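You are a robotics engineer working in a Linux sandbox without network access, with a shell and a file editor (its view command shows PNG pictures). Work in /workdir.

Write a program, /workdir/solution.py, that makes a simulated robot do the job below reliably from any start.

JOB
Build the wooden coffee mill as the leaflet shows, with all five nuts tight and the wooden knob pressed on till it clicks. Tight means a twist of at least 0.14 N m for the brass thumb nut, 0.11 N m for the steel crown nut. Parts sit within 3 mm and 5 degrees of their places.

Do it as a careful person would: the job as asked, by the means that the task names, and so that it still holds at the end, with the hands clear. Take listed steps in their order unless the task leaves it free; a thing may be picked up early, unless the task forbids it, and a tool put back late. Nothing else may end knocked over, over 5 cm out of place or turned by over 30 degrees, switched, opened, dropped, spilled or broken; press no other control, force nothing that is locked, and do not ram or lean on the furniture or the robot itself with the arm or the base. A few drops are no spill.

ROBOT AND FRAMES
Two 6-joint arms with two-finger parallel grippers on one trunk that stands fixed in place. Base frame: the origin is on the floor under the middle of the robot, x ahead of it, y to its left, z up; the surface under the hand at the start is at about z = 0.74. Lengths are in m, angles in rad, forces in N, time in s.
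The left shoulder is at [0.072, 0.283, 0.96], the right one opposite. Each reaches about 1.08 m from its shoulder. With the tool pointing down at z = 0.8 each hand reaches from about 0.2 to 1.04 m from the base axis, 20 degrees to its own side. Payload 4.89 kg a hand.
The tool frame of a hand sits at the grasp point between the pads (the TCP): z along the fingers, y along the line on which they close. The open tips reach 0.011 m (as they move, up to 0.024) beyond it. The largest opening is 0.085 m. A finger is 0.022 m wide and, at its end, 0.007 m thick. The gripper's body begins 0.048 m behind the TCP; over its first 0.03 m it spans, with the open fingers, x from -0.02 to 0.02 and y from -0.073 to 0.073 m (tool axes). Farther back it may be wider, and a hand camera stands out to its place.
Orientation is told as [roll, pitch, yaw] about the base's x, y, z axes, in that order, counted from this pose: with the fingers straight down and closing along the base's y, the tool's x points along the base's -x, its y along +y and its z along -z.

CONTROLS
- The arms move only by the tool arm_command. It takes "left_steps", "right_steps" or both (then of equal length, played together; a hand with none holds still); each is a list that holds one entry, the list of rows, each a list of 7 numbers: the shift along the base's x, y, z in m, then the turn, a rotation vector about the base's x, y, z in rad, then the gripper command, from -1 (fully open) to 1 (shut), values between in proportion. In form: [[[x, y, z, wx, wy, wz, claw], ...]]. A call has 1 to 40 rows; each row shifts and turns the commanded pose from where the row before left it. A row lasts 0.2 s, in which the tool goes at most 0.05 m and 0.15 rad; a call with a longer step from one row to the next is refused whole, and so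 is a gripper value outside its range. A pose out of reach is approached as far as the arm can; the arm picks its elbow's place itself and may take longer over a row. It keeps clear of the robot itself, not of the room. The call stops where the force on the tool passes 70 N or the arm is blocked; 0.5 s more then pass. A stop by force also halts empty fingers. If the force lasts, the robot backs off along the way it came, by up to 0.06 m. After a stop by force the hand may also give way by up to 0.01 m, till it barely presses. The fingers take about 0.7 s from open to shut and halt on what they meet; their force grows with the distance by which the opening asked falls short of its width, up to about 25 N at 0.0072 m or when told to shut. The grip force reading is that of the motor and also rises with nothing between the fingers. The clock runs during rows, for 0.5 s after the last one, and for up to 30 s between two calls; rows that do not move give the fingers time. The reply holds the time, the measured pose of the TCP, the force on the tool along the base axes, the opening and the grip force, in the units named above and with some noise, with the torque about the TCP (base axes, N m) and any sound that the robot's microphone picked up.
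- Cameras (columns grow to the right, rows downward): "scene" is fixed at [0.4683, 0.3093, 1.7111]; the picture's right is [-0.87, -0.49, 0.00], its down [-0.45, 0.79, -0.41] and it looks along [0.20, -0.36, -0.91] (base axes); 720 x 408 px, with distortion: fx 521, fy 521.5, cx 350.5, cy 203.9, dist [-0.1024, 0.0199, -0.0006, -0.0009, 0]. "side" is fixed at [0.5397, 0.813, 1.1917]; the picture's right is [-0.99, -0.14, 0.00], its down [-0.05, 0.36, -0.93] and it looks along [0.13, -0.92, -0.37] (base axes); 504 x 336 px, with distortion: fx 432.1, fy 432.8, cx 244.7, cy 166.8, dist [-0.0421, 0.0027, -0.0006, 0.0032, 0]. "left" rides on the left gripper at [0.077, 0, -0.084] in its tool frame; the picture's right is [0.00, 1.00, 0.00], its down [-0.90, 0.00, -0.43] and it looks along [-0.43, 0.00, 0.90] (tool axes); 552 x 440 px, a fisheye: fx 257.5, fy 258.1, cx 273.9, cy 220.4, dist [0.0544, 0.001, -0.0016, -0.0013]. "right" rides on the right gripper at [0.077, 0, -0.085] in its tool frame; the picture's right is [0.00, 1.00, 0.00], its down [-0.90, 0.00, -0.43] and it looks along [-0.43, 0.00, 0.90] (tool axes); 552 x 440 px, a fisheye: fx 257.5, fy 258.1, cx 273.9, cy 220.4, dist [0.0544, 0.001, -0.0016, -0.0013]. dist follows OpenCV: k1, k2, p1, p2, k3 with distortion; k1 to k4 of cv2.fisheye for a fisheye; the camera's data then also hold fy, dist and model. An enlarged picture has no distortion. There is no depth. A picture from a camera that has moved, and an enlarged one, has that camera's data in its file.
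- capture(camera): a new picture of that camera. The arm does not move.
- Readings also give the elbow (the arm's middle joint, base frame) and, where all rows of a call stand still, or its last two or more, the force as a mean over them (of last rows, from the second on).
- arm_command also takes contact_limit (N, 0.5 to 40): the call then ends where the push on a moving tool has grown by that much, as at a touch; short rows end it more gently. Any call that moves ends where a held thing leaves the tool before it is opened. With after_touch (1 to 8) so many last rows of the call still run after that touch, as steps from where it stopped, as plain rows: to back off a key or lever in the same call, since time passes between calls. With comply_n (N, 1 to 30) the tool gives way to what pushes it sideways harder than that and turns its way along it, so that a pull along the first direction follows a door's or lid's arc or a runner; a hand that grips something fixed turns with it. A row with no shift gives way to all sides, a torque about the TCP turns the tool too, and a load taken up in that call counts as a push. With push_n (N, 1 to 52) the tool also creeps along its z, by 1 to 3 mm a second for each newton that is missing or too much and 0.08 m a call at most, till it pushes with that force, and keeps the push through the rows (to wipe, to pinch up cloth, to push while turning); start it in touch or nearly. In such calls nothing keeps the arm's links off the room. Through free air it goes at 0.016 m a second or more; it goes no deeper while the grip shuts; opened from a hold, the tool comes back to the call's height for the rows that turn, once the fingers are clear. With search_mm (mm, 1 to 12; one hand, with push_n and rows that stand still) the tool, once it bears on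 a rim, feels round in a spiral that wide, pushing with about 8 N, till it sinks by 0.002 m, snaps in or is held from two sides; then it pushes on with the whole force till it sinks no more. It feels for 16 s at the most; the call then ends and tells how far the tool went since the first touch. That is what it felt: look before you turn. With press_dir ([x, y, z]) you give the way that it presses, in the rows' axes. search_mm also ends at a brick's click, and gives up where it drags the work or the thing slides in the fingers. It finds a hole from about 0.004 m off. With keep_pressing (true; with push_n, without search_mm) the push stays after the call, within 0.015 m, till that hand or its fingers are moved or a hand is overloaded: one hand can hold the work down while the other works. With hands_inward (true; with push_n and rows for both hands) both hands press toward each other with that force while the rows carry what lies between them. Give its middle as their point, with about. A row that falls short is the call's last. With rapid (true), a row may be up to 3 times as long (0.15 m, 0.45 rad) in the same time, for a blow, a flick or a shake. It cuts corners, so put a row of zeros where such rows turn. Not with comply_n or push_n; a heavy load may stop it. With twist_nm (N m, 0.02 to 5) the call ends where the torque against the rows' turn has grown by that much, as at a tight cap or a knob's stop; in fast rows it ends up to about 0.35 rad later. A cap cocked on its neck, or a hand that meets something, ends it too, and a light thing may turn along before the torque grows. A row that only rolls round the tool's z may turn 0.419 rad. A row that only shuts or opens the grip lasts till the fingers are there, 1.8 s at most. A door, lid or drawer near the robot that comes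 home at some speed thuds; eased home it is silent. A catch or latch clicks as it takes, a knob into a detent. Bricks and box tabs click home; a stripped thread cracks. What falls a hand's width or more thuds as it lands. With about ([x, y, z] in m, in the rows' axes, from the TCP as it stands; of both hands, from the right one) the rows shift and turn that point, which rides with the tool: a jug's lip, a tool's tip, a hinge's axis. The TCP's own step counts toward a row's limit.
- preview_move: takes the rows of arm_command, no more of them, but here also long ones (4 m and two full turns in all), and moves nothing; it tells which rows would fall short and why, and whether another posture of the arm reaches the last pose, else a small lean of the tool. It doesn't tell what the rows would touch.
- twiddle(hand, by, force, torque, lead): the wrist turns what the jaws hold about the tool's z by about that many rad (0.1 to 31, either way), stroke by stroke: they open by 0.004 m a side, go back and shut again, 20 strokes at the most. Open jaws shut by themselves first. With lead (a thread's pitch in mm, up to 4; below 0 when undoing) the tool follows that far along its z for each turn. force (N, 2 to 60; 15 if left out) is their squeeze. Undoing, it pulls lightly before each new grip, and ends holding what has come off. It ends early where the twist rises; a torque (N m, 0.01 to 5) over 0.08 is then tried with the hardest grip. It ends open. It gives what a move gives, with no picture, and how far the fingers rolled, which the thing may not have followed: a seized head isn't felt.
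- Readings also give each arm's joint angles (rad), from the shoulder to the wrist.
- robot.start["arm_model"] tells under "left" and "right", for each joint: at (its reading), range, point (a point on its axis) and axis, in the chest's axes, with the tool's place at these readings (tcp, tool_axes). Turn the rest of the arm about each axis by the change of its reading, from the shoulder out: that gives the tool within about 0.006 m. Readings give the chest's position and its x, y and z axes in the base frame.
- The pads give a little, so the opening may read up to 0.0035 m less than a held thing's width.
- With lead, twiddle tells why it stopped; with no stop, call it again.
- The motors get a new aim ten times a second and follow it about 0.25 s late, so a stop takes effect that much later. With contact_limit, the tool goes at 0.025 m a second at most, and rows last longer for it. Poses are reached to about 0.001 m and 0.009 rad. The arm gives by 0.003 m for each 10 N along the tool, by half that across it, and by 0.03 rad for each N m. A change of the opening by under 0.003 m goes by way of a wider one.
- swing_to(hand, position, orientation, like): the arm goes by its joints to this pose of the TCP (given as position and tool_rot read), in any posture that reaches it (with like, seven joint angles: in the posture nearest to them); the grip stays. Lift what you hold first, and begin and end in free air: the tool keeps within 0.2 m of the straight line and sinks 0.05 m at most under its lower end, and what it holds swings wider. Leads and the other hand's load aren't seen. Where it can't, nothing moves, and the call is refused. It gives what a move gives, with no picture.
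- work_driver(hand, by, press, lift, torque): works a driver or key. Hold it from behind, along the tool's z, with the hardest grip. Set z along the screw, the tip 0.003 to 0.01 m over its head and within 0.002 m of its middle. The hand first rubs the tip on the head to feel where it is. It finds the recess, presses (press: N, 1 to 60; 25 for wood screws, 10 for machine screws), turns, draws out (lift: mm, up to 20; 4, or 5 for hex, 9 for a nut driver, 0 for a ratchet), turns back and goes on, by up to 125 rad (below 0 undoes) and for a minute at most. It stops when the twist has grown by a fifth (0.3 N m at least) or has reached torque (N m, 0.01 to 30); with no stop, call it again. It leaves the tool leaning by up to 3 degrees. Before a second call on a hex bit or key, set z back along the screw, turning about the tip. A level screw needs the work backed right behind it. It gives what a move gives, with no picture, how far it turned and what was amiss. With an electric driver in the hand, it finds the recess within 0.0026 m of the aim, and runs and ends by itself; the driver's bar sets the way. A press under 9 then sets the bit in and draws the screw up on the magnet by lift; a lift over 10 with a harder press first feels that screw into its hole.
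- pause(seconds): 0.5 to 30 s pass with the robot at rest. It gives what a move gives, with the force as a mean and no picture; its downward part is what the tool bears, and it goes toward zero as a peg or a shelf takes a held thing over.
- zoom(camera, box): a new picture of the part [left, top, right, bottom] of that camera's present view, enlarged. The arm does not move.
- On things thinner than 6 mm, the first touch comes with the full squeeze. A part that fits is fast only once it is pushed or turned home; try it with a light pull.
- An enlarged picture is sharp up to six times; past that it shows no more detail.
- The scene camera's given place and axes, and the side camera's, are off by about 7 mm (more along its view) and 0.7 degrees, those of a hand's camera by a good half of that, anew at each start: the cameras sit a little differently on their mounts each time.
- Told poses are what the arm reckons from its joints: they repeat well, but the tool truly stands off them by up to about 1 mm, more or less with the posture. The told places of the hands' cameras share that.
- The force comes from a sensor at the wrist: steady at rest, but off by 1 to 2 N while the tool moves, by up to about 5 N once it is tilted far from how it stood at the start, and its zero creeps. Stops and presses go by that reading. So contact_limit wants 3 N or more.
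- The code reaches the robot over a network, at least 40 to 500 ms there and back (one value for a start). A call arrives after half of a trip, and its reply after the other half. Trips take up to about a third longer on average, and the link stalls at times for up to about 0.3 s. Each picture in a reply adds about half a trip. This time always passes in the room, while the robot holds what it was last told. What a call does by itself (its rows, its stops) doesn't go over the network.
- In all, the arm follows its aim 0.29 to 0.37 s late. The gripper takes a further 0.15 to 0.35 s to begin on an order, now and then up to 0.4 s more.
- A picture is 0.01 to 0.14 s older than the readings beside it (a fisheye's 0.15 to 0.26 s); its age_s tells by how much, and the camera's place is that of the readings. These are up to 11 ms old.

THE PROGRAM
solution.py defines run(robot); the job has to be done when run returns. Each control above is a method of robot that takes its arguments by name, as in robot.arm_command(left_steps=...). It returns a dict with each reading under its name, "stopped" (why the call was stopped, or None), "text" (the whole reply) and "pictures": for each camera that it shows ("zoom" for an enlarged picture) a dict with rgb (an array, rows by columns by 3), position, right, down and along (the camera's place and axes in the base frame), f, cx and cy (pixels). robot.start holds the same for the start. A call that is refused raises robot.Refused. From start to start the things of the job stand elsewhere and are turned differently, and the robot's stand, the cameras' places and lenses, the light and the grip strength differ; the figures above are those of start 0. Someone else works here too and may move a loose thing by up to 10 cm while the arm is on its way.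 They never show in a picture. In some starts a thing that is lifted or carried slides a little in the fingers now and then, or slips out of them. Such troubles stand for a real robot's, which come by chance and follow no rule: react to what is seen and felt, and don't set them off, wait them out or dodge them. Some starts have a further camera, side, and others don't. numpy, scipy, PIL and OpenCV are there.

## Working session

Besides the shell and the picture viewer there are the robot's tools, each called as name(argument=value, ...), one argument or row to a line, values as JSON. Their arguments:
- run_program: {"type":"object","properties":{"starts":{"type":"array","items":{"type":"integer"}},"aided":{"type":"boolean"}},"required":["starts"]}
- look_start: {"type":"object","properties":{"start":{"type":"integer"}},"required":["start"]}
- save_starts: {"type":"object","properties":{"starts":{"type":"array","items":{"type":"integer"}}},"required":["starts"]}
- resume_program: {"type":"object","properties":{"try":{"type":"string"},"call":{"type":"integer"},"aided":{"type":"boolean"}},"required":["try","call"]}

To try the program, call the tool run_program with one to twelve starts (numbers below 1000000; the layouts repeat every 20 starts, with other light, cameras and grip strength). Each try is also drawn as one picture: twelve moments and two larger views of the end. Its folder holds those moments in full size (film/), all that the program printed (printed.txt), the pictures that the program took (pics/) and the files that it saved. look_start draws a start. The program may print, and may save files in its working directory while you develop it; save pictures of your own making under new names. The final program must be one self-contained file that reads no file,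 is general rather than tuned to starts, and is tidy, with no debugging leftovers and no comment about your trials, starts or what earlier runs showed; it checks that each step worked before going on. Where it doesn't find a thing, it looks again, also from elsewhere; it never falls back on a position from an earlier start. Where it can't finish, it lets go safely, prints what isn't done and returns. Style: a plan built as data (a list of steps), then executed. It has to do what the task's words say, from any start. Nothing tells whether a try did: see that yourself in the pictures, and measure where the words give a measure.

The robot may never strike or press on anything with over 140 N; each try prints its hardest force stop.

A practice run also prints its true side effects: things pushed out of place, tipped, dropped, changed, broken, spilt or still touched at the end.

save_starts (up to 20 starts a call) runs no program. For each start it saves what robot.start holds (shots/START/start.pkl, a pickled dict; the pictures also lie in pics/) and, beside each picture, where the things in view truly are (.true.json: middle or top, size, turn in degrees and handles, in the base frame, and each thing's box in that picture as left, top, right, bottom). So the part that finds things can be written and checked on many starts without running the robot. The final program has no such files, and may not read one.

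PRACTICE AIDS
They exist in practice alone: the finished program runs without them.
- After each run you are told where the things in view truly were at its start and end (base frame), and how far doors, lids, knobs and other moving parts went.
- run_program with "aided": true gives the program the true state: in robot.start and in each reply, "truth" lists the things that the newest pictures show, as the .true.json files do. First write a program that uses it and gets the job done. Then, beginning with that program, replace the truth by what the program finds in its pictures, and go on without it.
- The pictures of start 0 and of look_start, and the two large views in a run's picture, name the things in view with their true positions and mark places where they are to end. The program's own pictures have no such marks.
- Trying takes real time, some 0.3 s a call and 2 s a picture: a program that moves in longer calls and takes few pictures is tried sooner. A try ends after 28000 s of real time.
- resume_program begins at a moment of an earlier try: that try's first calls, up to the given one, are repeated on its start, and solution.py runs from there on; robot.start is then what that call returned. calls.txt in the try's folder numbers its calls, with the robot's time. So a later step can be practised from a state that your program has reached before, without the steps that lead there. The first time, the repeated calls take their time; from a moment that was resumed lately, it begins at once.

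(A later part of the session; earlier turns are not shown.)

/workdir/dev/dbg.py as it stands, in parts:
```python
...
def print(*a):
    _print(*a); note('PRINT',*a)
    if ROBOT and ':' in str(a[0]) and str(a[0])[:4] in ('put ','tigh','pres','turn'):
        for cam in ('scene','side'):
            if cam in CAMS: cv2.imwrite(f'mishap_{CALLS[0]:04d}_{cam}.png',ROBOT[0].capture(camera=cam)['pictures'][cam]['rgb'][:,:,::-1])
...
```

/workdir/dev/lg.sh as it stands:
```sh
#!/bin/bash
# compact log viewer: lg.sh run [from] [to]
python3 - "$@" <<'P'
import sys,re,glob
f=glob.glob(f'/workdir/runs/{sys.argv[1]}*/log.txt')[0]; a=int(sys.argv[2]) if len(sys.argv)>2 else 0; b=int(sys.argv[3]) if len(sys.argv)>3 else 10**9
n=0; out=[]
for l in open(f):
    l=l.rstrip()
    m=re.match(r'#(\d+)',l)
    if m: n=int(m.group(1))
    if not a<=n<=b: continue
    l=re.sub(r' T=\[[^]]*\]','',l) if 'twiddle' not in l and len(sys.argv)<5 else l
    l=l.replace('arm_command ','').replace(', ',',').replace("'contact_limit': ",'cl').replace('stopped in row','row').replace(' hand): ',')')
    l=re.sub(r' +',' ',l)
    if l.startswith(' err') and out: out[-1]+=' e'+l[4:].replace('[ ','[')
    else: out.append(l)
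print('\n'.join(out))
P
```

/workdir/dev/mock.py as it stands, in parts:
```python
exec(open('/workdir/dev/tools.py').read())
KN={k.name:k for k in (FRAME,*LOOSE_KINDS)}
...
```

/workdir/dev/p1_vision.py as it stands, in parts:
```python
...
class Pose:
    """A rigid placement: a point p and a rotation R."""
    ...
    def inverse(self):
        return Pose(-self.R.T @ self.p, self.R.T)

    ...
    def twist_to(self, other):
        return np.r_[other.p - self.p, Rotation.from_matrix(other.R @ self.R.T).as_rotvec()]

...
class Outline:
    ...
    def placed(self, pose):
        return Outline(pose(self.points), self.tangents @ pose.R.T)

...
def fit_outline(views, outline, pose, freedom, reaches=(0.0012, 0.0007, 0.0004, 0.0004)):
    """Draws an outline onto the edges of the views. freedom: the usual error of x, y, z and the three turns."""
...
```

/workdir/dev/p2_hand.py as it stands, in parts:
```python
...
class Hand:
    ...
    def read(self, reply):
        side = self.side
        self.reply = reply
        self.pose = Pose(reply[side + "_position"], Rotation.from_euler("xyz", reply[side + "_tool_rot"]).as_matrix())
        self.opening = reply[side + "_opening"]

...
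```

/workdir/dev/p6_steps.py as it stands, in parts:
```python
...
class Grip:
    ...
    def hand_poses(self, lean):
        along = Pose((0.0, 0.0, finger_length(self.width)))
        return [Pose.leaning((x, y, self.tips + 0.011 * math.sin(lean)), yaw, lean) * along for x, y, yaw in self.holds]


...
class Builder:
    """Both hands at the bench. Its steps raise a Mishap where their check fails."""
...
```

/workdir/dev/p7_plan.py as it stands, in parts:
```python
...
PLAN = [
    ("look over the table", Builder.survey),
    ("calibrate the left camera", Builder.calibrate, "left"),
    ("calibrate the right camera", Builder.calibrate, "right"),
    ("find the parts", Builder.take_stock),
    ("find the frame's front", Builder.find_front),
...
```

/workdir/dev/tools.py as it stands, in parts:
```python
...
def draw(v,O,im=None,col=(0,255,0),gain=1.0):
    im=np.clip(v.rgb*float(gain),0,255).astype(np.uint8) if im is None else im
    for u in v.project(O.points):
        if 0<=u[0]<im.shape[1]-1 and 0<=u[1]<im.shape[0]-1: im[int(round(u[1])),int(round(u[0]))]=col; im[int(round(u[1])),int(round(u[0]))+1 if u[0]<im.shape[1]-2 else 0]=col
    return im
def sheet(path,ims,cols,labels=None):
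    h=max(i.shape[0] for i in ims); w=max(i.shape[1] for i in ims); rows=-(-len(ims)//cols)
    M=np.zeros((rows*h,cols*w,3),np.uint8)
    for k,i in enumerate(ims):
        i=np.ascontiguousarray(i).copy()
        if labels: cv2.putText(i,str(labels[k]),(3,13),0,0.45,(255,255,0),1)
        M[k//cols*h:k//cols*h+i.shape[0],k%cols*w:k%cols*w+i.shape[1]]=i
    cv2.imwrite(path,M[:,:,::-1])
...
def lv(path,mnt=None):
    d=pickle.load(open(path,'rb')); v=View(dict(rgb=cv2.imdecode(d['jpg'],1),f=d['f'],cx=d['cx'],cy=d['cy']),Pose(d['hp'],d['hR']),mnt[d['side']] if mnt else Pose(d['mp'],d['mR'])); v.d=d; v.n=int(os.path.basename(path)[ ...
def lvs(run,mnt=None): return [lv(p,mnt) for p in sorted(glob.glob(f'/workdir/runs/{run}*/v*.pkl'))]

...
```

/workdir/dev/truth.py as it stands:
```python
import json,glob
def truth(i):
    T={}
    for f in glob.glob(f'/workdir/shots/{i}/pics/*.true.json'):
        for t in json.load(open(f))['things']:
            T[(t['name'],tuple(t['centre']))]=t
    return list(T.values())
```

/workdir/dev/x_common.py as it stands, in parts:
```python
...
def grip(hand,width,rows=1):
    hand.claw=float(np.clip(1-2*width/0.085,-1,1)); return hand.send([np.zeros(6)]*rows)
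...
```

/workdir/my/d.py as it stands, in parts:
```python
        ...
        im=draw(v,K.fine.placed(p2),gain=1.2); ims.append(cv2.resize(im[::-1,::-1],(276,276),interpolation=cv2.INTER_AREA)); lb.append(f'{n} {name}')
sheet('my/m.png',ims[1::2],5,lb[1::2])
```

View /workdir/runs/024_start23/film.png

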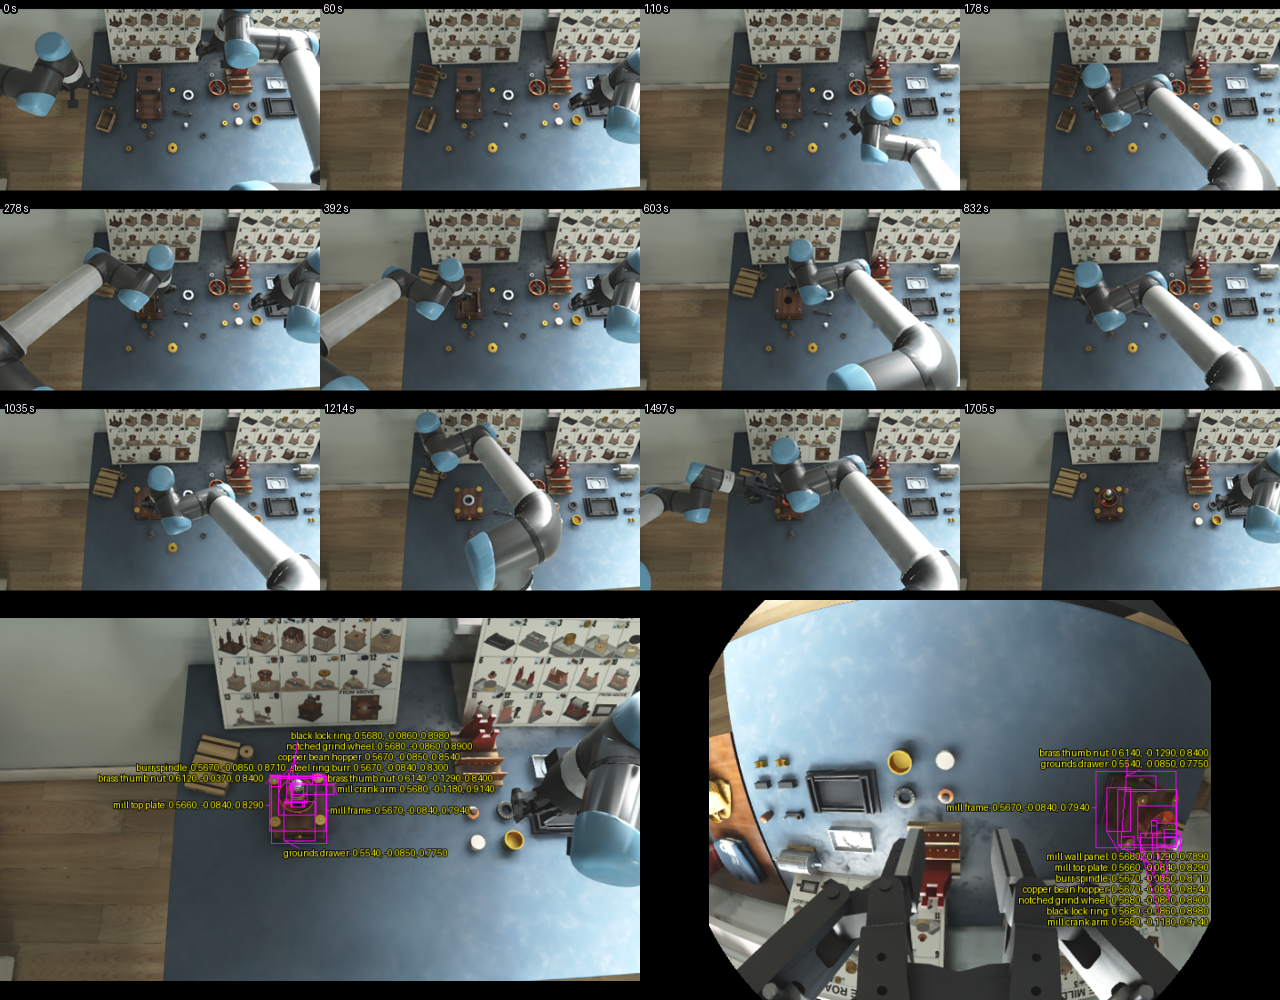

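```bash
cd /workdir; grep twiddle runs/024*/log.txt | cut -c1-330; dev/lg.sh 024 408 422 T | cut -c1-250; echo; dev/lg.sh 024 575 656 T | grep -v 'locate\|choose' | cut -c1-230 | sed 's/; the commanded pose is now the measured one//; s/ e \[.*//' | awk 'NR<10 || NR>28'
```

```text
#249 s12 t=658.9 (14.0s) twiddle right {'by': 6, 'force': 15, 'torque': 0.2, 'lead': 1.0} p=[0.6162, -0.1296, 0.862] r=[0.0, -0.002, -0.276] F=[0.18, -0.24, 0.17] T=[0.03, 0.03, 0.0] w=0.0333 g=0.1 STOP the twist at the wrist rose to the torque asked for fingers rolled: 0.122 | strokes: 2 | stopped: the twist at the wrist rose t
#307 s14 t=827.8 (19.6s) twiddle right {'by': 6, 'force': 15, 'torque': 0.2, 'lead': 1.0} p=[0.5237, -0.0373, 0.8621] r=[-0.003, -0.002, -0.154] F=[-0.17, 0.1, -0.04] T=[-0.02, -0.03, -0.01] w=0.0315 g=0.1 STOP the twist at the wrist rose to the torque asked for fingers rolled: 0.122 | strokes: 2 | stopped: the twist at the wris
#361 s16 t=982.0 (13.0s) twiddle right {'by': 6, 'force': 15, 'torque': 0.2, 'lead': 1.0} p=[0.6158, -0.0372, 0.862] r=[-0.002, -0.003, -0.85] F=[-0.21, -0.26, 0.15] T=[0.04, 0.0, 0.0] w=0.0328 g=0.0 STOP the twist at the wrist rose to the torque asked for fingers rolled: 0.122 | strokes: 2 | stopped: the twist at the wrist rose
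#421 s18 t=1152.2 (20.9s) twiddle right {'by': 6, 'force': 15, 'torque': 0.2, 'lead': 1.0} p=[0.5223, -0.1311, 0.863] r=[-0.007, 0.0, -0.894] F=[0.05, 0.09, 0.29] T=[0.03, 0.0, 0.0] w=0.0333 g=0.1 STOP the twist at the wrist rose to the torque asked for fingers rolled: 0.122 | strokes: 2 | stopped: the twist at the wrist rose to
#611 s27 t=1599.2 (50.9s) twiddle right {'by': 6, 'force': 15, 'torque': 0.16, 'lead': 1.0} p=[0.5674, -0.0838, 0.9414] r=[-0.002, -0.002, -0.602] F=[0.37, -0.05, 0.69] T=[0.03, 0.01, -0.01] w=0.036 g=0.1 STOP the twist at the wrist rose to the torque asked for fingers rolled: 0.209 | strokes: 2 | stopped: the twist at the wrist
#408 s18 t=1105.2 (3.8s) right p=[0.5233,-0.1299,0.8631] r=[-0.005,0.002,-3.065] F=[-0.2,-0.1,0.83] T=[0.05,-0.02,0.0] w=0.0312 g=0.0 e [0.9 0.4 0.3 6.2 -6.5 9.2]
#409 s18 t=1106.7 (1.0s) right p=[0.5227,-0.1303,0.8626] r=[0.002,-0.007,-3.065] F=[0.1,0.3,0.6] T=[-0.02,0.0,0.0] w=0.0312 g=0.0 e [0.3 0. -0.2 -1.4 2. 16.1]
#410 s18 t=1108.4 (2.5s) right p=[0.5227,-0.1299,0.8625] r=[-0.002,-0.005,-3.065] F=[-0.23,1.73,0.68] T=[0.06,-0.02,0.0] w=0.0205 g=2.6 e [0.3 0.4 -0.3 2.7 0.2 16. ]
#411 s18 t=1113.5 (13.5s) right {'twist_nm': 0.06} p=[0.523,-0.1306,0.8623] r=[-0.006,-0.003,-2.578] F=[0.0,-0.6,0.1] T=[0.03,-0.06,-0.01] w=0.0205 g=2.8 e [0.6 -0.3 -0.5 4.6 0.8 19.8]
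#412 s18 t=1115.2 (2.7s) right p=[0.5224,-0.1307,0.8625] r=[-0.006,-0.003,-2.578] F=[0.36,-0.24,-0.21] T=[0.03,-0.03,-0.01] w=0.0312 g=0.0 e [0. -0.4 -0.3 4.6 0.8 19.8]
#413 s18 t=1119.5 (3.9s) right p=[0.5222,-0.1305,0.8624] r=[0.002,-0.003,-3.079] F=[0.1,0.0,0.7] T=[0.0,0.01,0.0] w=0.0312 g=0.1 e [-0.2 -0.2 -0.4 -1.1 -2. 13.9]
#414 s18 t=1121.2 (2.8s) right p=[0.5222,-0.1307,0.8625] r=[0.002,-0.003,-3.08] F=[-0.06,-0.47,0.7] T=[0.0,-0.05,-0.01] w=0.0215 g=5.5 e [-0.2 -0.4 -0.3 -1.1 -2. 12.9]
#415 s18 t=1126.3 (16.2s) right {'twist_nm': 0.06} p=[0.5223,-0.1312,0.8623] r=[-0.004,-0.005,-2.59] F=[-0.3,0.5,0.3] T=[-0.02,-0.01,-0.01] w=0.0205 g=2.8 e [-0.1 -0.9 -0.5 1.9 1.5 19.7]
#416 s18 t=1128.0 (3.9s) right p=[0.5223,-0.1312,0.8623] r=[-0.004,-0.005,-2.59] F=[-0.2,0.31,0.38] T=[-0.06,0.0,-0.01] w=0.0312 g=0.1 e [-0.1 -0.9 -0.5 1.9 1.5 19.7]
#417 s18 t=1132.3 (4.1s) right p=[0.5222,-0.1311,0.8623] r=[0.003,-0.003,-3.074] F=[0.0,0.4,0.2] T=[-0.05,0.01,-0.02] w=0.0312 g=0.0 e [-0.2 -0.8 -0.5 -2.1 -2.1 18.6]
#418 s18 t=1134.0 (3.1s) right p=[0.5222,-0.131,0.8623] r=[0.003,-0.003,-3.075] F=[0.02,0.54,0.46] T=[-0.09,-0.01,-0.01] w=0.022 g=6.3 e [-0.2 -0.7 -0.5 -2.1 -2.1 17.6]
#419 s18 t=1137.2 (8.8s) right {'twist_nm': 0.06} p=[0.5223,-0.1311,0.863] r=[-0.005,0.0,-0.729] F=[-0.1,-0.2,-0.1] T=[-0.1,0.12,0.05] w=0.0215 g=6.4 STOP row 12 (right)the torque grew by the amount asked; the commanded pose is now the measured one e
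#420 s18 t=1138.9 (2.9s) right p=[0.5223,-0.1311,0.863] r=[-0.007,0.0,-0.651] F=[0.11,-0.29,0.09] T=[0.07,0.04,-0.01] w=0.0312 g=0.0 e [0. 0. 0. -1.5 1.3 78. ]
#421 s18 t=1152.2 (20.9s) twiddle right {'by': 6,'force': 15,'torque': 0.2,'lead': 1.0} p=[0.5223,-0.1311,0.863] r=[-0.007,0.0,-0.894] F=[0.05,0.09,0.29] T=[0.03,0.0,0.0] w=0.0333 g=0.1 STOP the twist at the wrist rose to the torque asked for fingers
#422 s18 t=1154.3 (2.4s) right p=[0.5218,-0.1311,0.8928] r=[-0.007,0.0,-0.894] F=[0.3,-0.1,0.5] T=[0.02,0.04,-0.01] w=0.0333 g=0.1 e [-0.5 0. -0.2 0. 0. 0. ]
 ===== 19 put the ring burr in real 1460 21:59:35
 choose ring burr right lean 0.00 crowd 0.0 rolls -0.04 -0.10

#575 s27 t=1480.2 (1.5s) right p=[0.5675,-0.0835,0.9616] r=[0.0,-0.007,0.365] F=[-0.1,0.6,0.3] T=[-0.07,-0.03,0.0] w=0.0348 g=0.0
#576 s27 t=1482.1 (1.2s) right p=[0.5674,-0.0836,0.9617] r=[0.0,-0.007,0.363] F=[0.2,0.0,0.8] T=[0.02,0.01,-0.01] w=0.0348 g=0.0
#577 s27 t=1484.4 (1.6s) right {cl4} p=[0.5671,-0.0836,0.9414] r=[0.0,-0.005,0.365] F=[0.4,0.4,0.5] T=[-0.05,0.05,0.01] w=0.0348 g=0.0
#578 s27 t=1486.0 (1.0s) left p=[0.4505,0.4604,1.0794] r=[0.002,-0.001,-0.002] F=[0.25,-0.98,0.89] T=[0.11,0.03,-0.01] w=0.024 g=0.1
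#579 s27 t=1491.1 (3.3s) left p=[0.5774,0.1048,0.9968] r=[0.003,-0.963,-1.625] F=[1.0,-4.0,-0.1] T=[0.35,0.09,-0.11] w=0.024 g=0.0
#580 s27 t=1493.4 (1.6s) left p=[0.5733,0.0309,0.9449] r=[0.003,-0.963,-1.625] F=[1.3,-3.0,-0.1] T=[0.24,0.12,-0.15] w=0.024 g=0.0
#581 s27 t=1496.9 (2.5s) left {cl4} p=[0.5716,-0.0095,0.9162] r=[0.003,-0.963,-1.625] F=[0.6,-1.7,-0.8] T=[0.07,0.08,-0.06] w=0.024 g=0.1
#582 s27 t=1498.6 (1.7s) left p=[0.5715,-0.0096,0.9162] r=[0.003,-0.963,-1.625] F=[1.07,-1.83,-0.6] T=[0.11,0.15,-0.14] w=0.016 g=0.0
#583 s27 t=1501.5 (2.1s) right p=[0.5672,-0.0835,0.9413] r=[0.001,-0.005,-3.023] F=[0.2,0.1,0.2] T=[-0.01,0.01,-0.01] w=0.0348 g=0.1
#603 s27 t=1566.3 (6.6s) right p=[0.5675,-0.0837,0.9414] r=[0.003,-0.003,-3.02] F=[0.4,0.1,0.5] T=[-0.01,0.05,-0.01] w=0.032 g=0.0
#604 s27 t=1568.2 (4.9s) right p=[0.5675,-0.0837,0.9415] r=[0.002,-0.003,-3.021] F=[0.25,-0.03,0.41] T=[0.01,0.04,0.0] w=0.0235 g=10.6
#605 s27 t=1572.8 (24.0s) right {'twist_nm': 0.06} p=[0.5675,-0.0839,0.9416] r=[0.0,-0.004,-2.536] F=[0.7,0.3,0.6] T=[-0.03,0.06,0.02] w=0.0235 g=10.3
#606 s27 t=1574.7 (8.1s) right p=[0.5674,-0.084,0.9418] r=[0.0,-0.004,-2.536] F=[0.5,0.13,-0.46] T=[0.01,0.06,-0.01] w=0.032 g=0.1
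#607 s27 t=1579.0 (15.7s) right p=[0.5674,-0.0839,0.9417] r=[0.002,-0.005,-3.016] F=[0.1,0.5,0.1] T=[-0.07,0.0,0.0] w=0.032 g=0.0
#608 s27 t=1580.7 (6.9s) right p=[0.5674,-0.0839,0.9417] r=[0.002,-0.005,-3.018] F=[-0.02,0.44,0.59] T=[-0.02,-0.08,-0.01] w=0.0235 g=11.2
#609 s27 t=1583.8 (16.2s) right {'twist_nm': 0.06} p=[0.5671,-0.0838,0.9414] r=[-0.002,-0.004,-0.205] F=[0.6,0.2,0.5] T=[0.1,0.07,-0.01] w=0.024 g=12.0 STOP row 10 (right)the torque grew by the amount asked; the commanded pose is 
#610 s27 t=1585.5 (5.7s) right p=[0.5671,-0.0839,0.9414] r=[-0.002,-0.003,-0.196] F=[0.46,0.07,0.43] T=[-0.02,0.03,-0.01] w=0.0325 g=0.1
#611 s27 t=1599.2 (50.9s) twiddle right {'by': 6,'force': 15,'torque': 0.16,'lead': 1.0} p=[0.5674,-0.0838,0.9414] r=[-0.002,-0.002,-0.602] F=[0.37,-0.05,0.69] T=[0.03,0.01,-0.01] w=0.036 g=0.1 STOP the twist at the wrist rose to 
#612 s27 t=1601.0 (6.5s) right p=[0.5675,-0.0837,0.9415] r=[-0.002,-0.002,-0.602] F=[0.32,0.06,0.81] T=[0.0,0.04,-0.01] w=0.024 g=12.0
#613 s27 t=1602.5 (6.0s) right {'twist_nm': 0.05} p=[0.5675,-0.0836,0.9415] r=[0.0,-0.002,-0.433] F=[-0.3,0.5,0.0] T=[-0.01,-0.05,-0.01] w=0.024 g=11.5
#614 s27 t=1604.2 (4.3s) right p=[0.5675,-0.0836,0.9415] r=[-0.002,-0.002,-0.433] F=[-0.06,0.29,0.17] T=[-0.02,0.0,0.0] w=0.0352 g=0.0
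#615 s27 t=1605.7 (1.2s) left p=[0.5717,-0.0096,0.9163] r=[0.003,-0.963,-1.625] F=[1.65,-2.17,-0.69] T=[0.12,0.15,-0.17] w=0.024 g=0.1
#616 s27 t=1607.8 (2.0s) left p=[0.573,0.015,0.9336] r=[0.003,-0.963,-1.625] F=[1.6,-2.7,-0.4] T=[0.2,0.16,-0.2] w=0.024 g=0.1
#617 s27 t=1609.8 (1.9s) left p=[0.5772,0.1051,0.9964] r=[0.003,-0.963,-1.625] F=[0.7,-2.1,-0.9] T=[0.11,0.04,-0.07] w=0.024 g=0.0
#618 s27 t=1615.0 (4.7s) left p=[0.4508,0.4607,1.0796] r=[0.002,-0.003,-0.002] F=[0.7,-0.8,0.3] T=[0.1,0.09,-0.02] w=0.024 g=0.1
#619 s27 t=1617.2 (2.6s) right p=[0.5676,-0.0836,0.9713] r=[0.0,-0.002,-0.433] F=[-0.1,0.2,0.1] T=[-0.04,-0.01,-0.01] w=0.0352 g=0.0
 ===== 28 press the knob on real 2249 22:12:44
#620 s28 t=1619.3 (1.6s) right p=[0.5676,-0.0836,0.9713] r=[0.0,-0.002,-0.433] F=[0.12,0.12,0.15] T=[0.0,-0.01,-0.01] w=0.0385 g=0.0
#621 s28 t=1625.4 (4.6s) right p=[0.4382,-0.0162,0.8338] r=[0.002,0.002,1.572] F=[0.6,0.1,0.5] T=[-0.01,0.07,0.01] w=0.0385 g=0.1
#623 s28 t=1630.2 (3.5s) right p=[0.4394,-0.0897,0.8078] r=[-0.002,0.0,0.524] F=[0.2,-0.4,0.7] T=[0.06,0.02,0.01] w=0.0385 g=0.1
#624 s28 t=1632.1 (1.8s) right p=[0.4392,-0.0896,0.8078] r=[-0.002,0.0,0.524] F=[0.3,-0.4,0.1] T=[0.06,0.04,0.01] w=0.0385 g=0.1
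#625 s28 t=1634.8 (2.5s) right {cl4} p=[0.4385,-0.0894,0.7765] r=[-0.002,0.0,0.524] F=[-0.1,0.2,0.5] T=[-0.01,-0.02,0.0] w=0.0385 g=0.0
#626 s28 t=1636.5 (2.3s) right p=[0.4385,-0.0894,0.7764] r=[-0.002,0.0,0.524] F=[0.09,0.11,0.65] T=[0.01,0.03,0.01] w=0.0253 g=27.0
#628 s28 t=1640.1 (4.2s) right p=[0.4386,-0.0896,0.801] r=[-0.002,0.0,0.524] F=[0.2,-0.1,0.3] T=[0.01,0.01,-0.01] w=0.0253 g=27.8
#629 s28 t=1644.4 (6.7s) right p=[0.6352,0.0144,0.9778] r=[0.002,0.002,0.47] F=[0.2,0.0,0.3] T=[0.0,0.02,0.0] w=0.0253 g=27.2
#633 s28 t=1649.0 (3.8s) right p=[0.5711,-0.0184,0.9779] r=[0.002,0.002,0.47] F=[0.2,0.2,0.4] T=[-0.02,0.03,0.0] w=0.0253 g=28.3
#634 s28 t=1650.5 (1.7s) right p=[0.5711,-0.0182,0.9678] r=[0.002,0.002,0.47] F=[0.2,-0.2,0.5] T=[0.04,0.01,0.01] w=0.0253 g=27.5
#635 s28 t=1652.4 (2.1s) right p=[0.5705,-0.0193,0.9679] r=[0.002,0.002,0.47] F=[0.2,0.1,0.4] T=[-0.01,0.01,-0.01] w=0.0253 g=27.8
#636 s28 t=1654.3 (2.1s) right p=[0.5705,-0.0183,0.9679] r=[0.002,0.002,0.47] F=[0.3,0.4,0.8] T=[-0.05,0.03,0.0] w=0.0253 g=27.2
#637 s28 t=1658.6 (9.9s) right {cl4} p=[0.571,-0.0183,0.9415] r=[0.002,0.002,0.47] F=[0.4,0.6,1.7] T=[0.0,0.04,0.0] w=0.0253 g=28.2 STOP row 17 (right)touch
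#638 s28 t=1660.5 (7.5s) right {cl6} p=[0.5713,-0.0177,0.9405] r=[-0.002,0.004,0.469] F=[0.2,0.0,3.4] T=[-0.17,-0.06,0.0] w=0.0255 g=27.9 STOP row 4 (right)touch heard: snap
 LOWER knob True off [ 0.6 0.8 -0.9]
#639 s28 t=1662.2 (4.9s) right p=[0.5713,-0.0178,0.9396] r=[0.005,0.0,0.469] F=[0.07,-0.04,1.38] T=[-0.06,0.0,0.0] w=0.0365 g=0.0
#640 s28 t=1664.2 (2.3s) right p=[0.5715,-0.0176,0.9694] r=[0.005,0.0,0.469] F=[0.2,0.0,0.2] T=[0.0,0.02,0.0] w=0.0365 g=0.1
 ===== 29 turn the crank to the side real 2320 22:13:55
#641 s29 t=1666.2 (1.4s) right p=[0.5715,-0.0176,0.9693] r=[0.005,0.0,0.469] F=[0.24,0.0,0.19] T=[-0.03,0.02,-0.01] w=0.0385 g=0.1
#642 s29 t=1668.5 (1.7s) right p=[0.6357,0.0149,0.989] r=[-0.004,0.003,0.461] F=[0.2,-0.4,0.6] T=[0.05,0.01,0.01] w=0.0385 g=0.1
#645 s29 t=1673.9 (3.6s) right p=[0.5707,-0.0183,0.964] r=[-0.007,0.0,1.993] F=[0.2,0.1,0.3] T=[0.0,0.01,-0.01] w=0.0385 g=0.0
#646 s29 t=1675.8 (1.6s) right p=[0.5705,-0.0183,0.9641] r=[-0.007,0.0,1.991] F=[0.3,-0.3,0.2] T=[0.04,0.03,0.01] w=0.0385 g=0.0
#647 s29 t=1678.1 (1.8s) right {cl4} p=[0.5707,-0.0182,0.9401] r=[-0.005,0.0,1.991] F=[0.7,0.3,1.1] T=[-0.04,0.08,0.0] w=0.0385 g=0.1
#648 s29 t=1679.7 (3.8s) right p=[0.5707,-0.0182,0.9403] r=[-0.005,0.0,1.991] F=[0.44,0.28,1.11] T=[-0.02,0.05,-0.01] w=0.0255 g=8.9
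#649 s29 t=1688.8 (41.6s) right p=[0.5885,-0.1481,0.9401] r=[0.0,0.004,-0.778] F=[0.2,1.5,0.6] T=[-0.01,0.07,0.0] w=0.0255 g=8.6
#650 s29 t=1691.5 (10.4s) right p=[0.5694,-0.1513,0.9403] r=[-0.002,0.002,-1.068] F=[0.2,0.0,0.4] T=[0.04,0.0,-0.01] w=0.0255 g=9.4
#651 s29 t=1693.2 (4.0s) right p=[0.5694,-0.1513,0.9403] r=[-0.002,0.002,-1.068] F=[0.2,-0.08,0.24] T=[0.02,-0.01,0.0] w=0.036 g=0.1
#652 s29 t=1695.3 (1.5s) right p=[0.5691,-0.1513,0.9695] r=[-0.002,0.002,-1.068] F=[0.4,0.0,0.2] T=[-0.01,0.04,-0.02] w=0.036 g=0.0
#653 s29 t=1699.2 (2.4s) right p=[0.6411,-0.1328,0.9906] r=[-0.005,-0.002,0.251] F=[-0.1,0.1,0.5] T=[-0.01,-0.03,0.0] w=0.036 g=0.0
 ===== 30 stand clear real 2401 22:15:15
#656 s30 t=1704.6 (3.4s) right p=[0.4509,-0.4599,1.0808] r=[-0.007,-0.002,0.002] F=[0.3,0.7,0.2] T=[-0.09,0.05,-0.01] w=0.036 g=0.0
 PRINT drawer:l0.2 panel:l-0.1 panel:l-0.1 panel:l-0.2 rail:l0.3 plate:r-0.4 nut:r-0.1 nut:r0.0 nut:r0.1 nut:r-0.3 burr:r-0.1 spindle:r-0.3 hopper:r0.2 spacer:r-0.1 wheel:r0.0 ring:r0.0 crank:r-0.7 nut:r-0.1 knob:r-0.9
 PRINT real 2404 s,calls 656,sim 1615.0 22:15:19
```

```bash
cd /workdir; dev/lg.sh 024 386 409 T | cut -c1-250 | sed 's/; the commanded pose is now the measured one//'; grep twiddle runs/024*/log.txt | tail -2 | cut -c250-700
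```

```text
#386 s18 t=1030.3 (1.6s) right p=[0.5236,-0.1296,0.8816] r=[0.0,0.0,0.318] F=[-0.1,0.4,0.6] T=[-0.06,-0.02,0.01] w=0.0335 g=0.0 e [-0.2 -0.1 0.4 -0. -0. 4.3] e [-0.2 -0.1 0.4 -0. -0. 4.3]
#387 s18 t=1032.4 (1.3s) right {cl4} p=[0.5237,-0.1293,0.8627] r=[0.0,0.0,0.318] F=[0.0,-0.2,0.6] T=[0.03,0.02,0.0] w=0.0335 g=0.0 e [-0.1 0.2 0.2 -0. -0. 4.3]
#388 s18 t=1035.3 (1.8s) right p=[0.5237,-0.1293,0.8627] r=[0.002,0.002,-3.072] F=[-0.1,0.0,0.7] T=[0.01,-0.03,0.01] w=0.0335 g=0.1 e [-0.1 0.2 0.2 -1.9 -2.1 1.3]
#389 s18 t=1037.0 (2.3s) right p=[0.5237,-0.1291,0.8628] r=[0.002,0.002,-3.073] F=[-0.06,0.58,0.53] T=[-0.04,-0.04,0.0] w=0.0215 g=6.4 e [-0.1 0.4 0.3 -1.9 -2.1 0.3]
#390 s18 t=1044.2 (13.7s) right {'twist_nm': 0.06} p=[0.5238,-0.1291,0.8621] r=[-0.003,0.003,-2.586] F=[0.3,1.1,-1.6] T=[-0.07,-0.03,0.01] w=0.0215 g=6.4 e [-0. 0.4 -0.4 4.1 -1. 4.1]
#391 s18 t=1046.8 (2.6s) right p=[0.524,-0.129,0.8631] r=[-0.003,0.003,-2.586] F=[-0.12,0.2,-0.5] T=[-0.04,0.01,-0.01] w=0.0307 g=0.1 e [0.2 0.5 0.6 4.1 -1. 4.1]
#392 s18 t=1051.1 (3.3s) right p=[0.5237,-0.1289,0.8624] r=[0.002,0.002,-3.075] F=[0.0,0.2,0.5] T=[-0.02,0.0,0.0] w=0.0312 g=0.0 e [-0.1 0.6 -0.1 -1.9 -2.1 -0.6]
#393 s18 t=1052.8 (2.4s) right p=[0.5237,-0.1291,0.8624] r=[0.003,0.002,-3.077] F=[-0.19,0.03,0.47] T=[-0.04,-0.06,-0.03] w=0.0205 g=2.7 e [-0.1 0.4 -0.1 -2.9 -2.2 -2.6]
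#394 s18 t=1059.2 (14.4s) right {'twist_nm': 0.06} p=[0.5235,-0.1293,0.862] r=[-0.005,0.002,-2.586] F=[-0.2,0.4,0.2] T=[-0.03,0.0,0.01] w=0.0205 g=2.6 e [-0.3 0.2 -0.5 5.3 0.9 5.2]
#395 s18 t=1062.1 (3.0s) right p=[0.5236,-0.1293,0.8625] r=[-0.005,0.002,-2.586] F=[-0.38,0.05,-0.28] T=[0.07,-0.06,-0.02] w=0.0312 g=0.0 e [-0.2 0.2 -0. 5.3 0.9 5.2]
#396 s18 t=1066.4 (2.9s) right p=[0.5234,-0.129,0.8626] r=[0.0,0.0,-3.075] F=[0.0,0.4,0.1] T=[-0.05,-0.01,0.01] w=0.0312 g=0.1 e [-0.4 0.5 0.1 0. -0. 1.6]
#397 s18 t=1068.1 (1.8s) right p=[0.5235,-0.1292,0.8627] r=[0.0,0.002,-3.077] F=[0.03,-0.03,0.52] T=[-0.03,-0.01,0.0] w=0.0215 g=6.2 e [-0.3 0.3 0.2 0.1 -2. -0.4]
#398 s18 t=1074.9 (11.8s) right {'twist_nm': 0.06} p=[0.5236,-0.1292,0.8619] r=[-0.003,0.003,-2.592] F=[0.3,0.7,-1.9] T=[-0.01,-0.05,0.0] w=0.0215 g=5.8 e [-0.2 0.3 -0.6 4.1 -1. 1.4]
#399 s18 t=1077.6 (2.6s) right p=[0.5235,-0.1291,0.8625] r=[-0.003,0.003,-2.592] F=[0.15,0.21,-0.49] T=[0.01,-0.02,0.0] w=0.0312 g=0.1 e [-0.3 0.4 -0. 4.1 -1. 1.4]
#400 s18 t=1081.9 (3.0s) right p=[0.5234,-0.1289,0.8625] r=[0.002,0.002,-3.07] F=[0.1,-0.4,0.1] T=[0.05,0.01,-0.01] w=0.0312 g=0.0 e [-0.4 0.6 -0. -1.9 -2.1 1.6]
#401 s18 t=1083.5 (1.9s) right p=[0.5234,-0.1291,0.8625] r=[0.002,0.002,-3.072] F=[0.1,-0.44,0.4] T=[0.01,0.01,0.0] w=0.0215 g=5.4 e [-0.4 0.4 -0. -1.9 -2.1 -0.4]
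#402 s18 t=1090.4 (14.3s) right {'twist_nm': 0.06} p=[0.5236,-0.1289,0.8617] r=[0.0,0.002,-2.582] F=[0.2,0.7,-1.4] T=[-0.03,-0.05,-0.01] w=0.0215 g=5.3 e [-0.2 0.6 -0.8 1.1 -1.7 6.4]
#403 s18 t=1093.0 (5.6s) right p=[0.5235,-0.1289,0.8632] r=[0.0,0.002,-2.582] F=[-0.13,0.15,-0.9] T=[0.01,-0.05,0.0] w=0.0312 g=0.1 e [-0.3 0.6 0.7 1.1 -1.7 6.4]
#404 s18 t=1097.3 (3.8s) right p=[0.5237,-0.129,0.8629] r=[0.0,0.002,-3.07] F=[0.1,-0.1,0.3] T=[0.02,0.0,0.0] w=0.0312 g=0.1 e [-0.1 0.5 0.4 0.1 -2. 4.8]
#405 s18 t=1099.0 (3.9s) right p=[0.5234,-0.1284,0.863] r=[-0.002,0.0,-3.072] F=[-0.64,1.78,0.91] T=[0.09,0.0,-0.02] w=0.0208 g=4.1 e [-0.4 1.1 0.5 2. 0.1 2.8]
#406 s18 t=1101.0 (5.5s) right {'twist_nm': 0.06} p=[0.5224,-0.1303,0.8628] r=[0.005,0.0,1.778] F=[-0.3,2.7,0.5] T=[0.02,0.01,-0.02] w=0.0205 g=2.7 STOP row 5 (right)the held thing left the tool e [0. 0. 0.
#407 s18 t=1103.1 (5.2s) right p=[0.5233,-0.1299,0.8631] r=[-0.005,0.002,-3.065] F=[1.9,4.0,0.6] T=[0.18,-0.09,-0.03] w=0.0205 g=3.3 e [0.9 0.4 0.3 6.2 -6.5 9.2]
#408 s18 t=1105.2 (3.8s) right p=[0.5233,-0.1299,0.8631] r=[-0.005,0.002,-3.065] F=[-0.2,-0.1,0.83] T=[0.05,-0.02,0.0] w=0.0312 g=0.0 e [0.9 0.4 0.3 6.2 -6.5 9.2]
#409 s18 t=1106.7 (1.0s) right p=[0.5227,-0.1303,0.8626] r=[0.002,-0.007,-3.065] F=[0.1,0.3,0.6] T=[-0.02,0.0,0.0] w=0.0312 g=0.0 e [0.3 0. -0.2 -1.4 2. 16.1]
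 for fingers rolled: 0.122 | strokes: 2 | stopped: the twist at the wrist rose to the torque asked for
ue asked for fingers rolled: 0.209 | strokes: 2 | stopped: the twist at the wrist rose to the torque asked for
```

```bash
cd /workdir; cat > dev/pairs.py <<'E'
exec(open('/workdir/dev/tools.py').read())
import re
run=sys.argv[1]; log=open(glob.glob(f'runs/{run}*/log.txt')[0]).read()
loc={int(n) for n in re.findall(r'locate .* v(\d+) score',log)}
vs=[lv(p) for p in sorted(glob.glob(f'runs/{run}*/v*.pkl')) if int(p[-8:-4]) not in loc and int(p[-8:-4])>64]
ims=[];lb=[]
for k,st in enumerate(PLAN):
    if st[1] is not Builder.mount: continue
    f=st[2]; K=f.kind; out=[]; t0=None; h0=None
    for v in [v for v in vs if v.d['tag']==f's{k}' and v.d['opening']<f.grip.width+0.003 and v.hand_pose.p[2]<1.03]:
        m=Pose(v.d['mp'],v.d['mR']); best=None
        for h in ([h0] if h0 else f.grip.hand_poses(round(math.acos(min(1,v.hand_pose.R[2,2])),1))):
            v.camera=h*m; p,sup=fit_outline([v],K.fine,Pose(),(0.003,0.003,0.003,0.03,0.03,0.02 if K.period else 0),(0.002,0.0012,0.0007,0.0004,0.0004))
            if best is None or sup>best[1]: best=p,sup,h
        p,sup,h0=best; v.camera=h0*m; t=h0.inverse().twist_to(h0.inverse()*p)*np.repeat((1000,57.3),3)
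        out.append(f'v{v.n} {sup:.2f} '+(f'{t[[0,2,4]].round(1)}' if t0 is None else f'd{(t-t0).round(1)}')); t0=t if t0 is None else t0
        ims.append(cv2.resize(draw(v,K.fine.placed(p),gain=1.2)[::-1,::-1],(184,184),interpolation=cv2.INTER_AREA)); lb.append(f'{v.n}')
    print(k,K.name,' '.join(out))
sheet('my/m.png',ims,8,lb)
E
python3 dev/pairs.py 024
```

```text
5 drawer v79 0.76 [-0.1 -1.5 -0.5] v83 0.80 d[-0.7  0.1 -0.1 -0.1 -0.   0.1]
6 wall panel v101 0.75 [ 0.7 -1.3  0.2] v105 0.72 d[-0.2 -0.   0.2 -0.   0.1 -0.1]
7 wall panel v121 0.79 [ 0.9 -1.2  0.3] v125 0.63 d[ 1.  -0.1 -0.6  0.  -0.3  0. ]
8 wall panel v142 0.74 [ 1.  -1.8 -0.1] v146 0.77 d[-0.3  0.   0.3 -0.1  0.1 -0.2]
9 front rail v164 0.81 [ 0.8 -0.7  0.2] v168 0.72 d[-0.6 -0.   0.6  0.   0.3 -0. ]
10 top plate v184 0.78 [-0.7 -0.1 -0.1] v188 0.70 d[ 0.1 -0.  -0.1  0.   0.1  0. ]
11 thumb nut v202 0.86 [-1.8  1.5 -0.7] v207 0.84 d[ 0.1 -0.  -0.3  0.   0.2 -0. ]
13 thumb nut v258 0.90 [-1.3  1.3 -0.7] v263 0.91 d[-0.1  0.   0.1 -0.1  0.1  0. ]
15 thumb nut v315 0.87 [-0.7  1.4 -0.4] v320 0.86 d[ 0.   0.  -0.1 -0.   0.  -0. ]
17 thumb nut v369 0.87 [-1.6  1.2 -0.6] v374 0.85 d[ 0.  -0.  -0.  -0.1  0.   0. ]
19 ring burr v430 0.90 [-0.1 -0.8  0.3] v435 0.84 d[ 0.   0.1 -0.   0.1 -0.1 -0. ]
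20 spindle v453 0.48 [ 0.6 -0.3  0. ] v458 0.56 d[ 0.1  0.1  0.   0.  -0.1  0. ]
21 hopper v470 0.73 [ 1.  -1.6 -0.4] v475 0.74 d[-0.6  0.3  0.4  0.4  0.4  0.4]
22 spacer v488 0.73 [ 1.1 -1.9  0.9] v493 0.69 d[ 0.2 -0.2 -0.2  0.2 -0.2 -0. ]
23 grind wheel v505 0.84 [-0.6  0.6 -1. ] v510 0.85 d[ 0.1 -0.  -0.1  0.6 -0.3  0. ]
24 lock ring v523 0.75 [ 0.6 -1.6 -0. ] v528 0.73 d[ 0.2  0.  -0.3 -0.8  0.6  0. ]
25 crank v541 0.82 [-0.1 -0.6  1.9] v546 0.77 d[-0.2 -0.3  0.2 -0.9  0.4  0.2]
26 crown nut v559 0.62 [ 1.   0.5 -0.5] v564 0.71 d[ 1.  -0.  -0.9  0.4  0.6 -0. ]
28 knob v627 0.68 [ 1.3 -0.  -0.2] v632 0.69 d[-0.8 -0.1  0.7 -0.3 -0.3  0. ]
```

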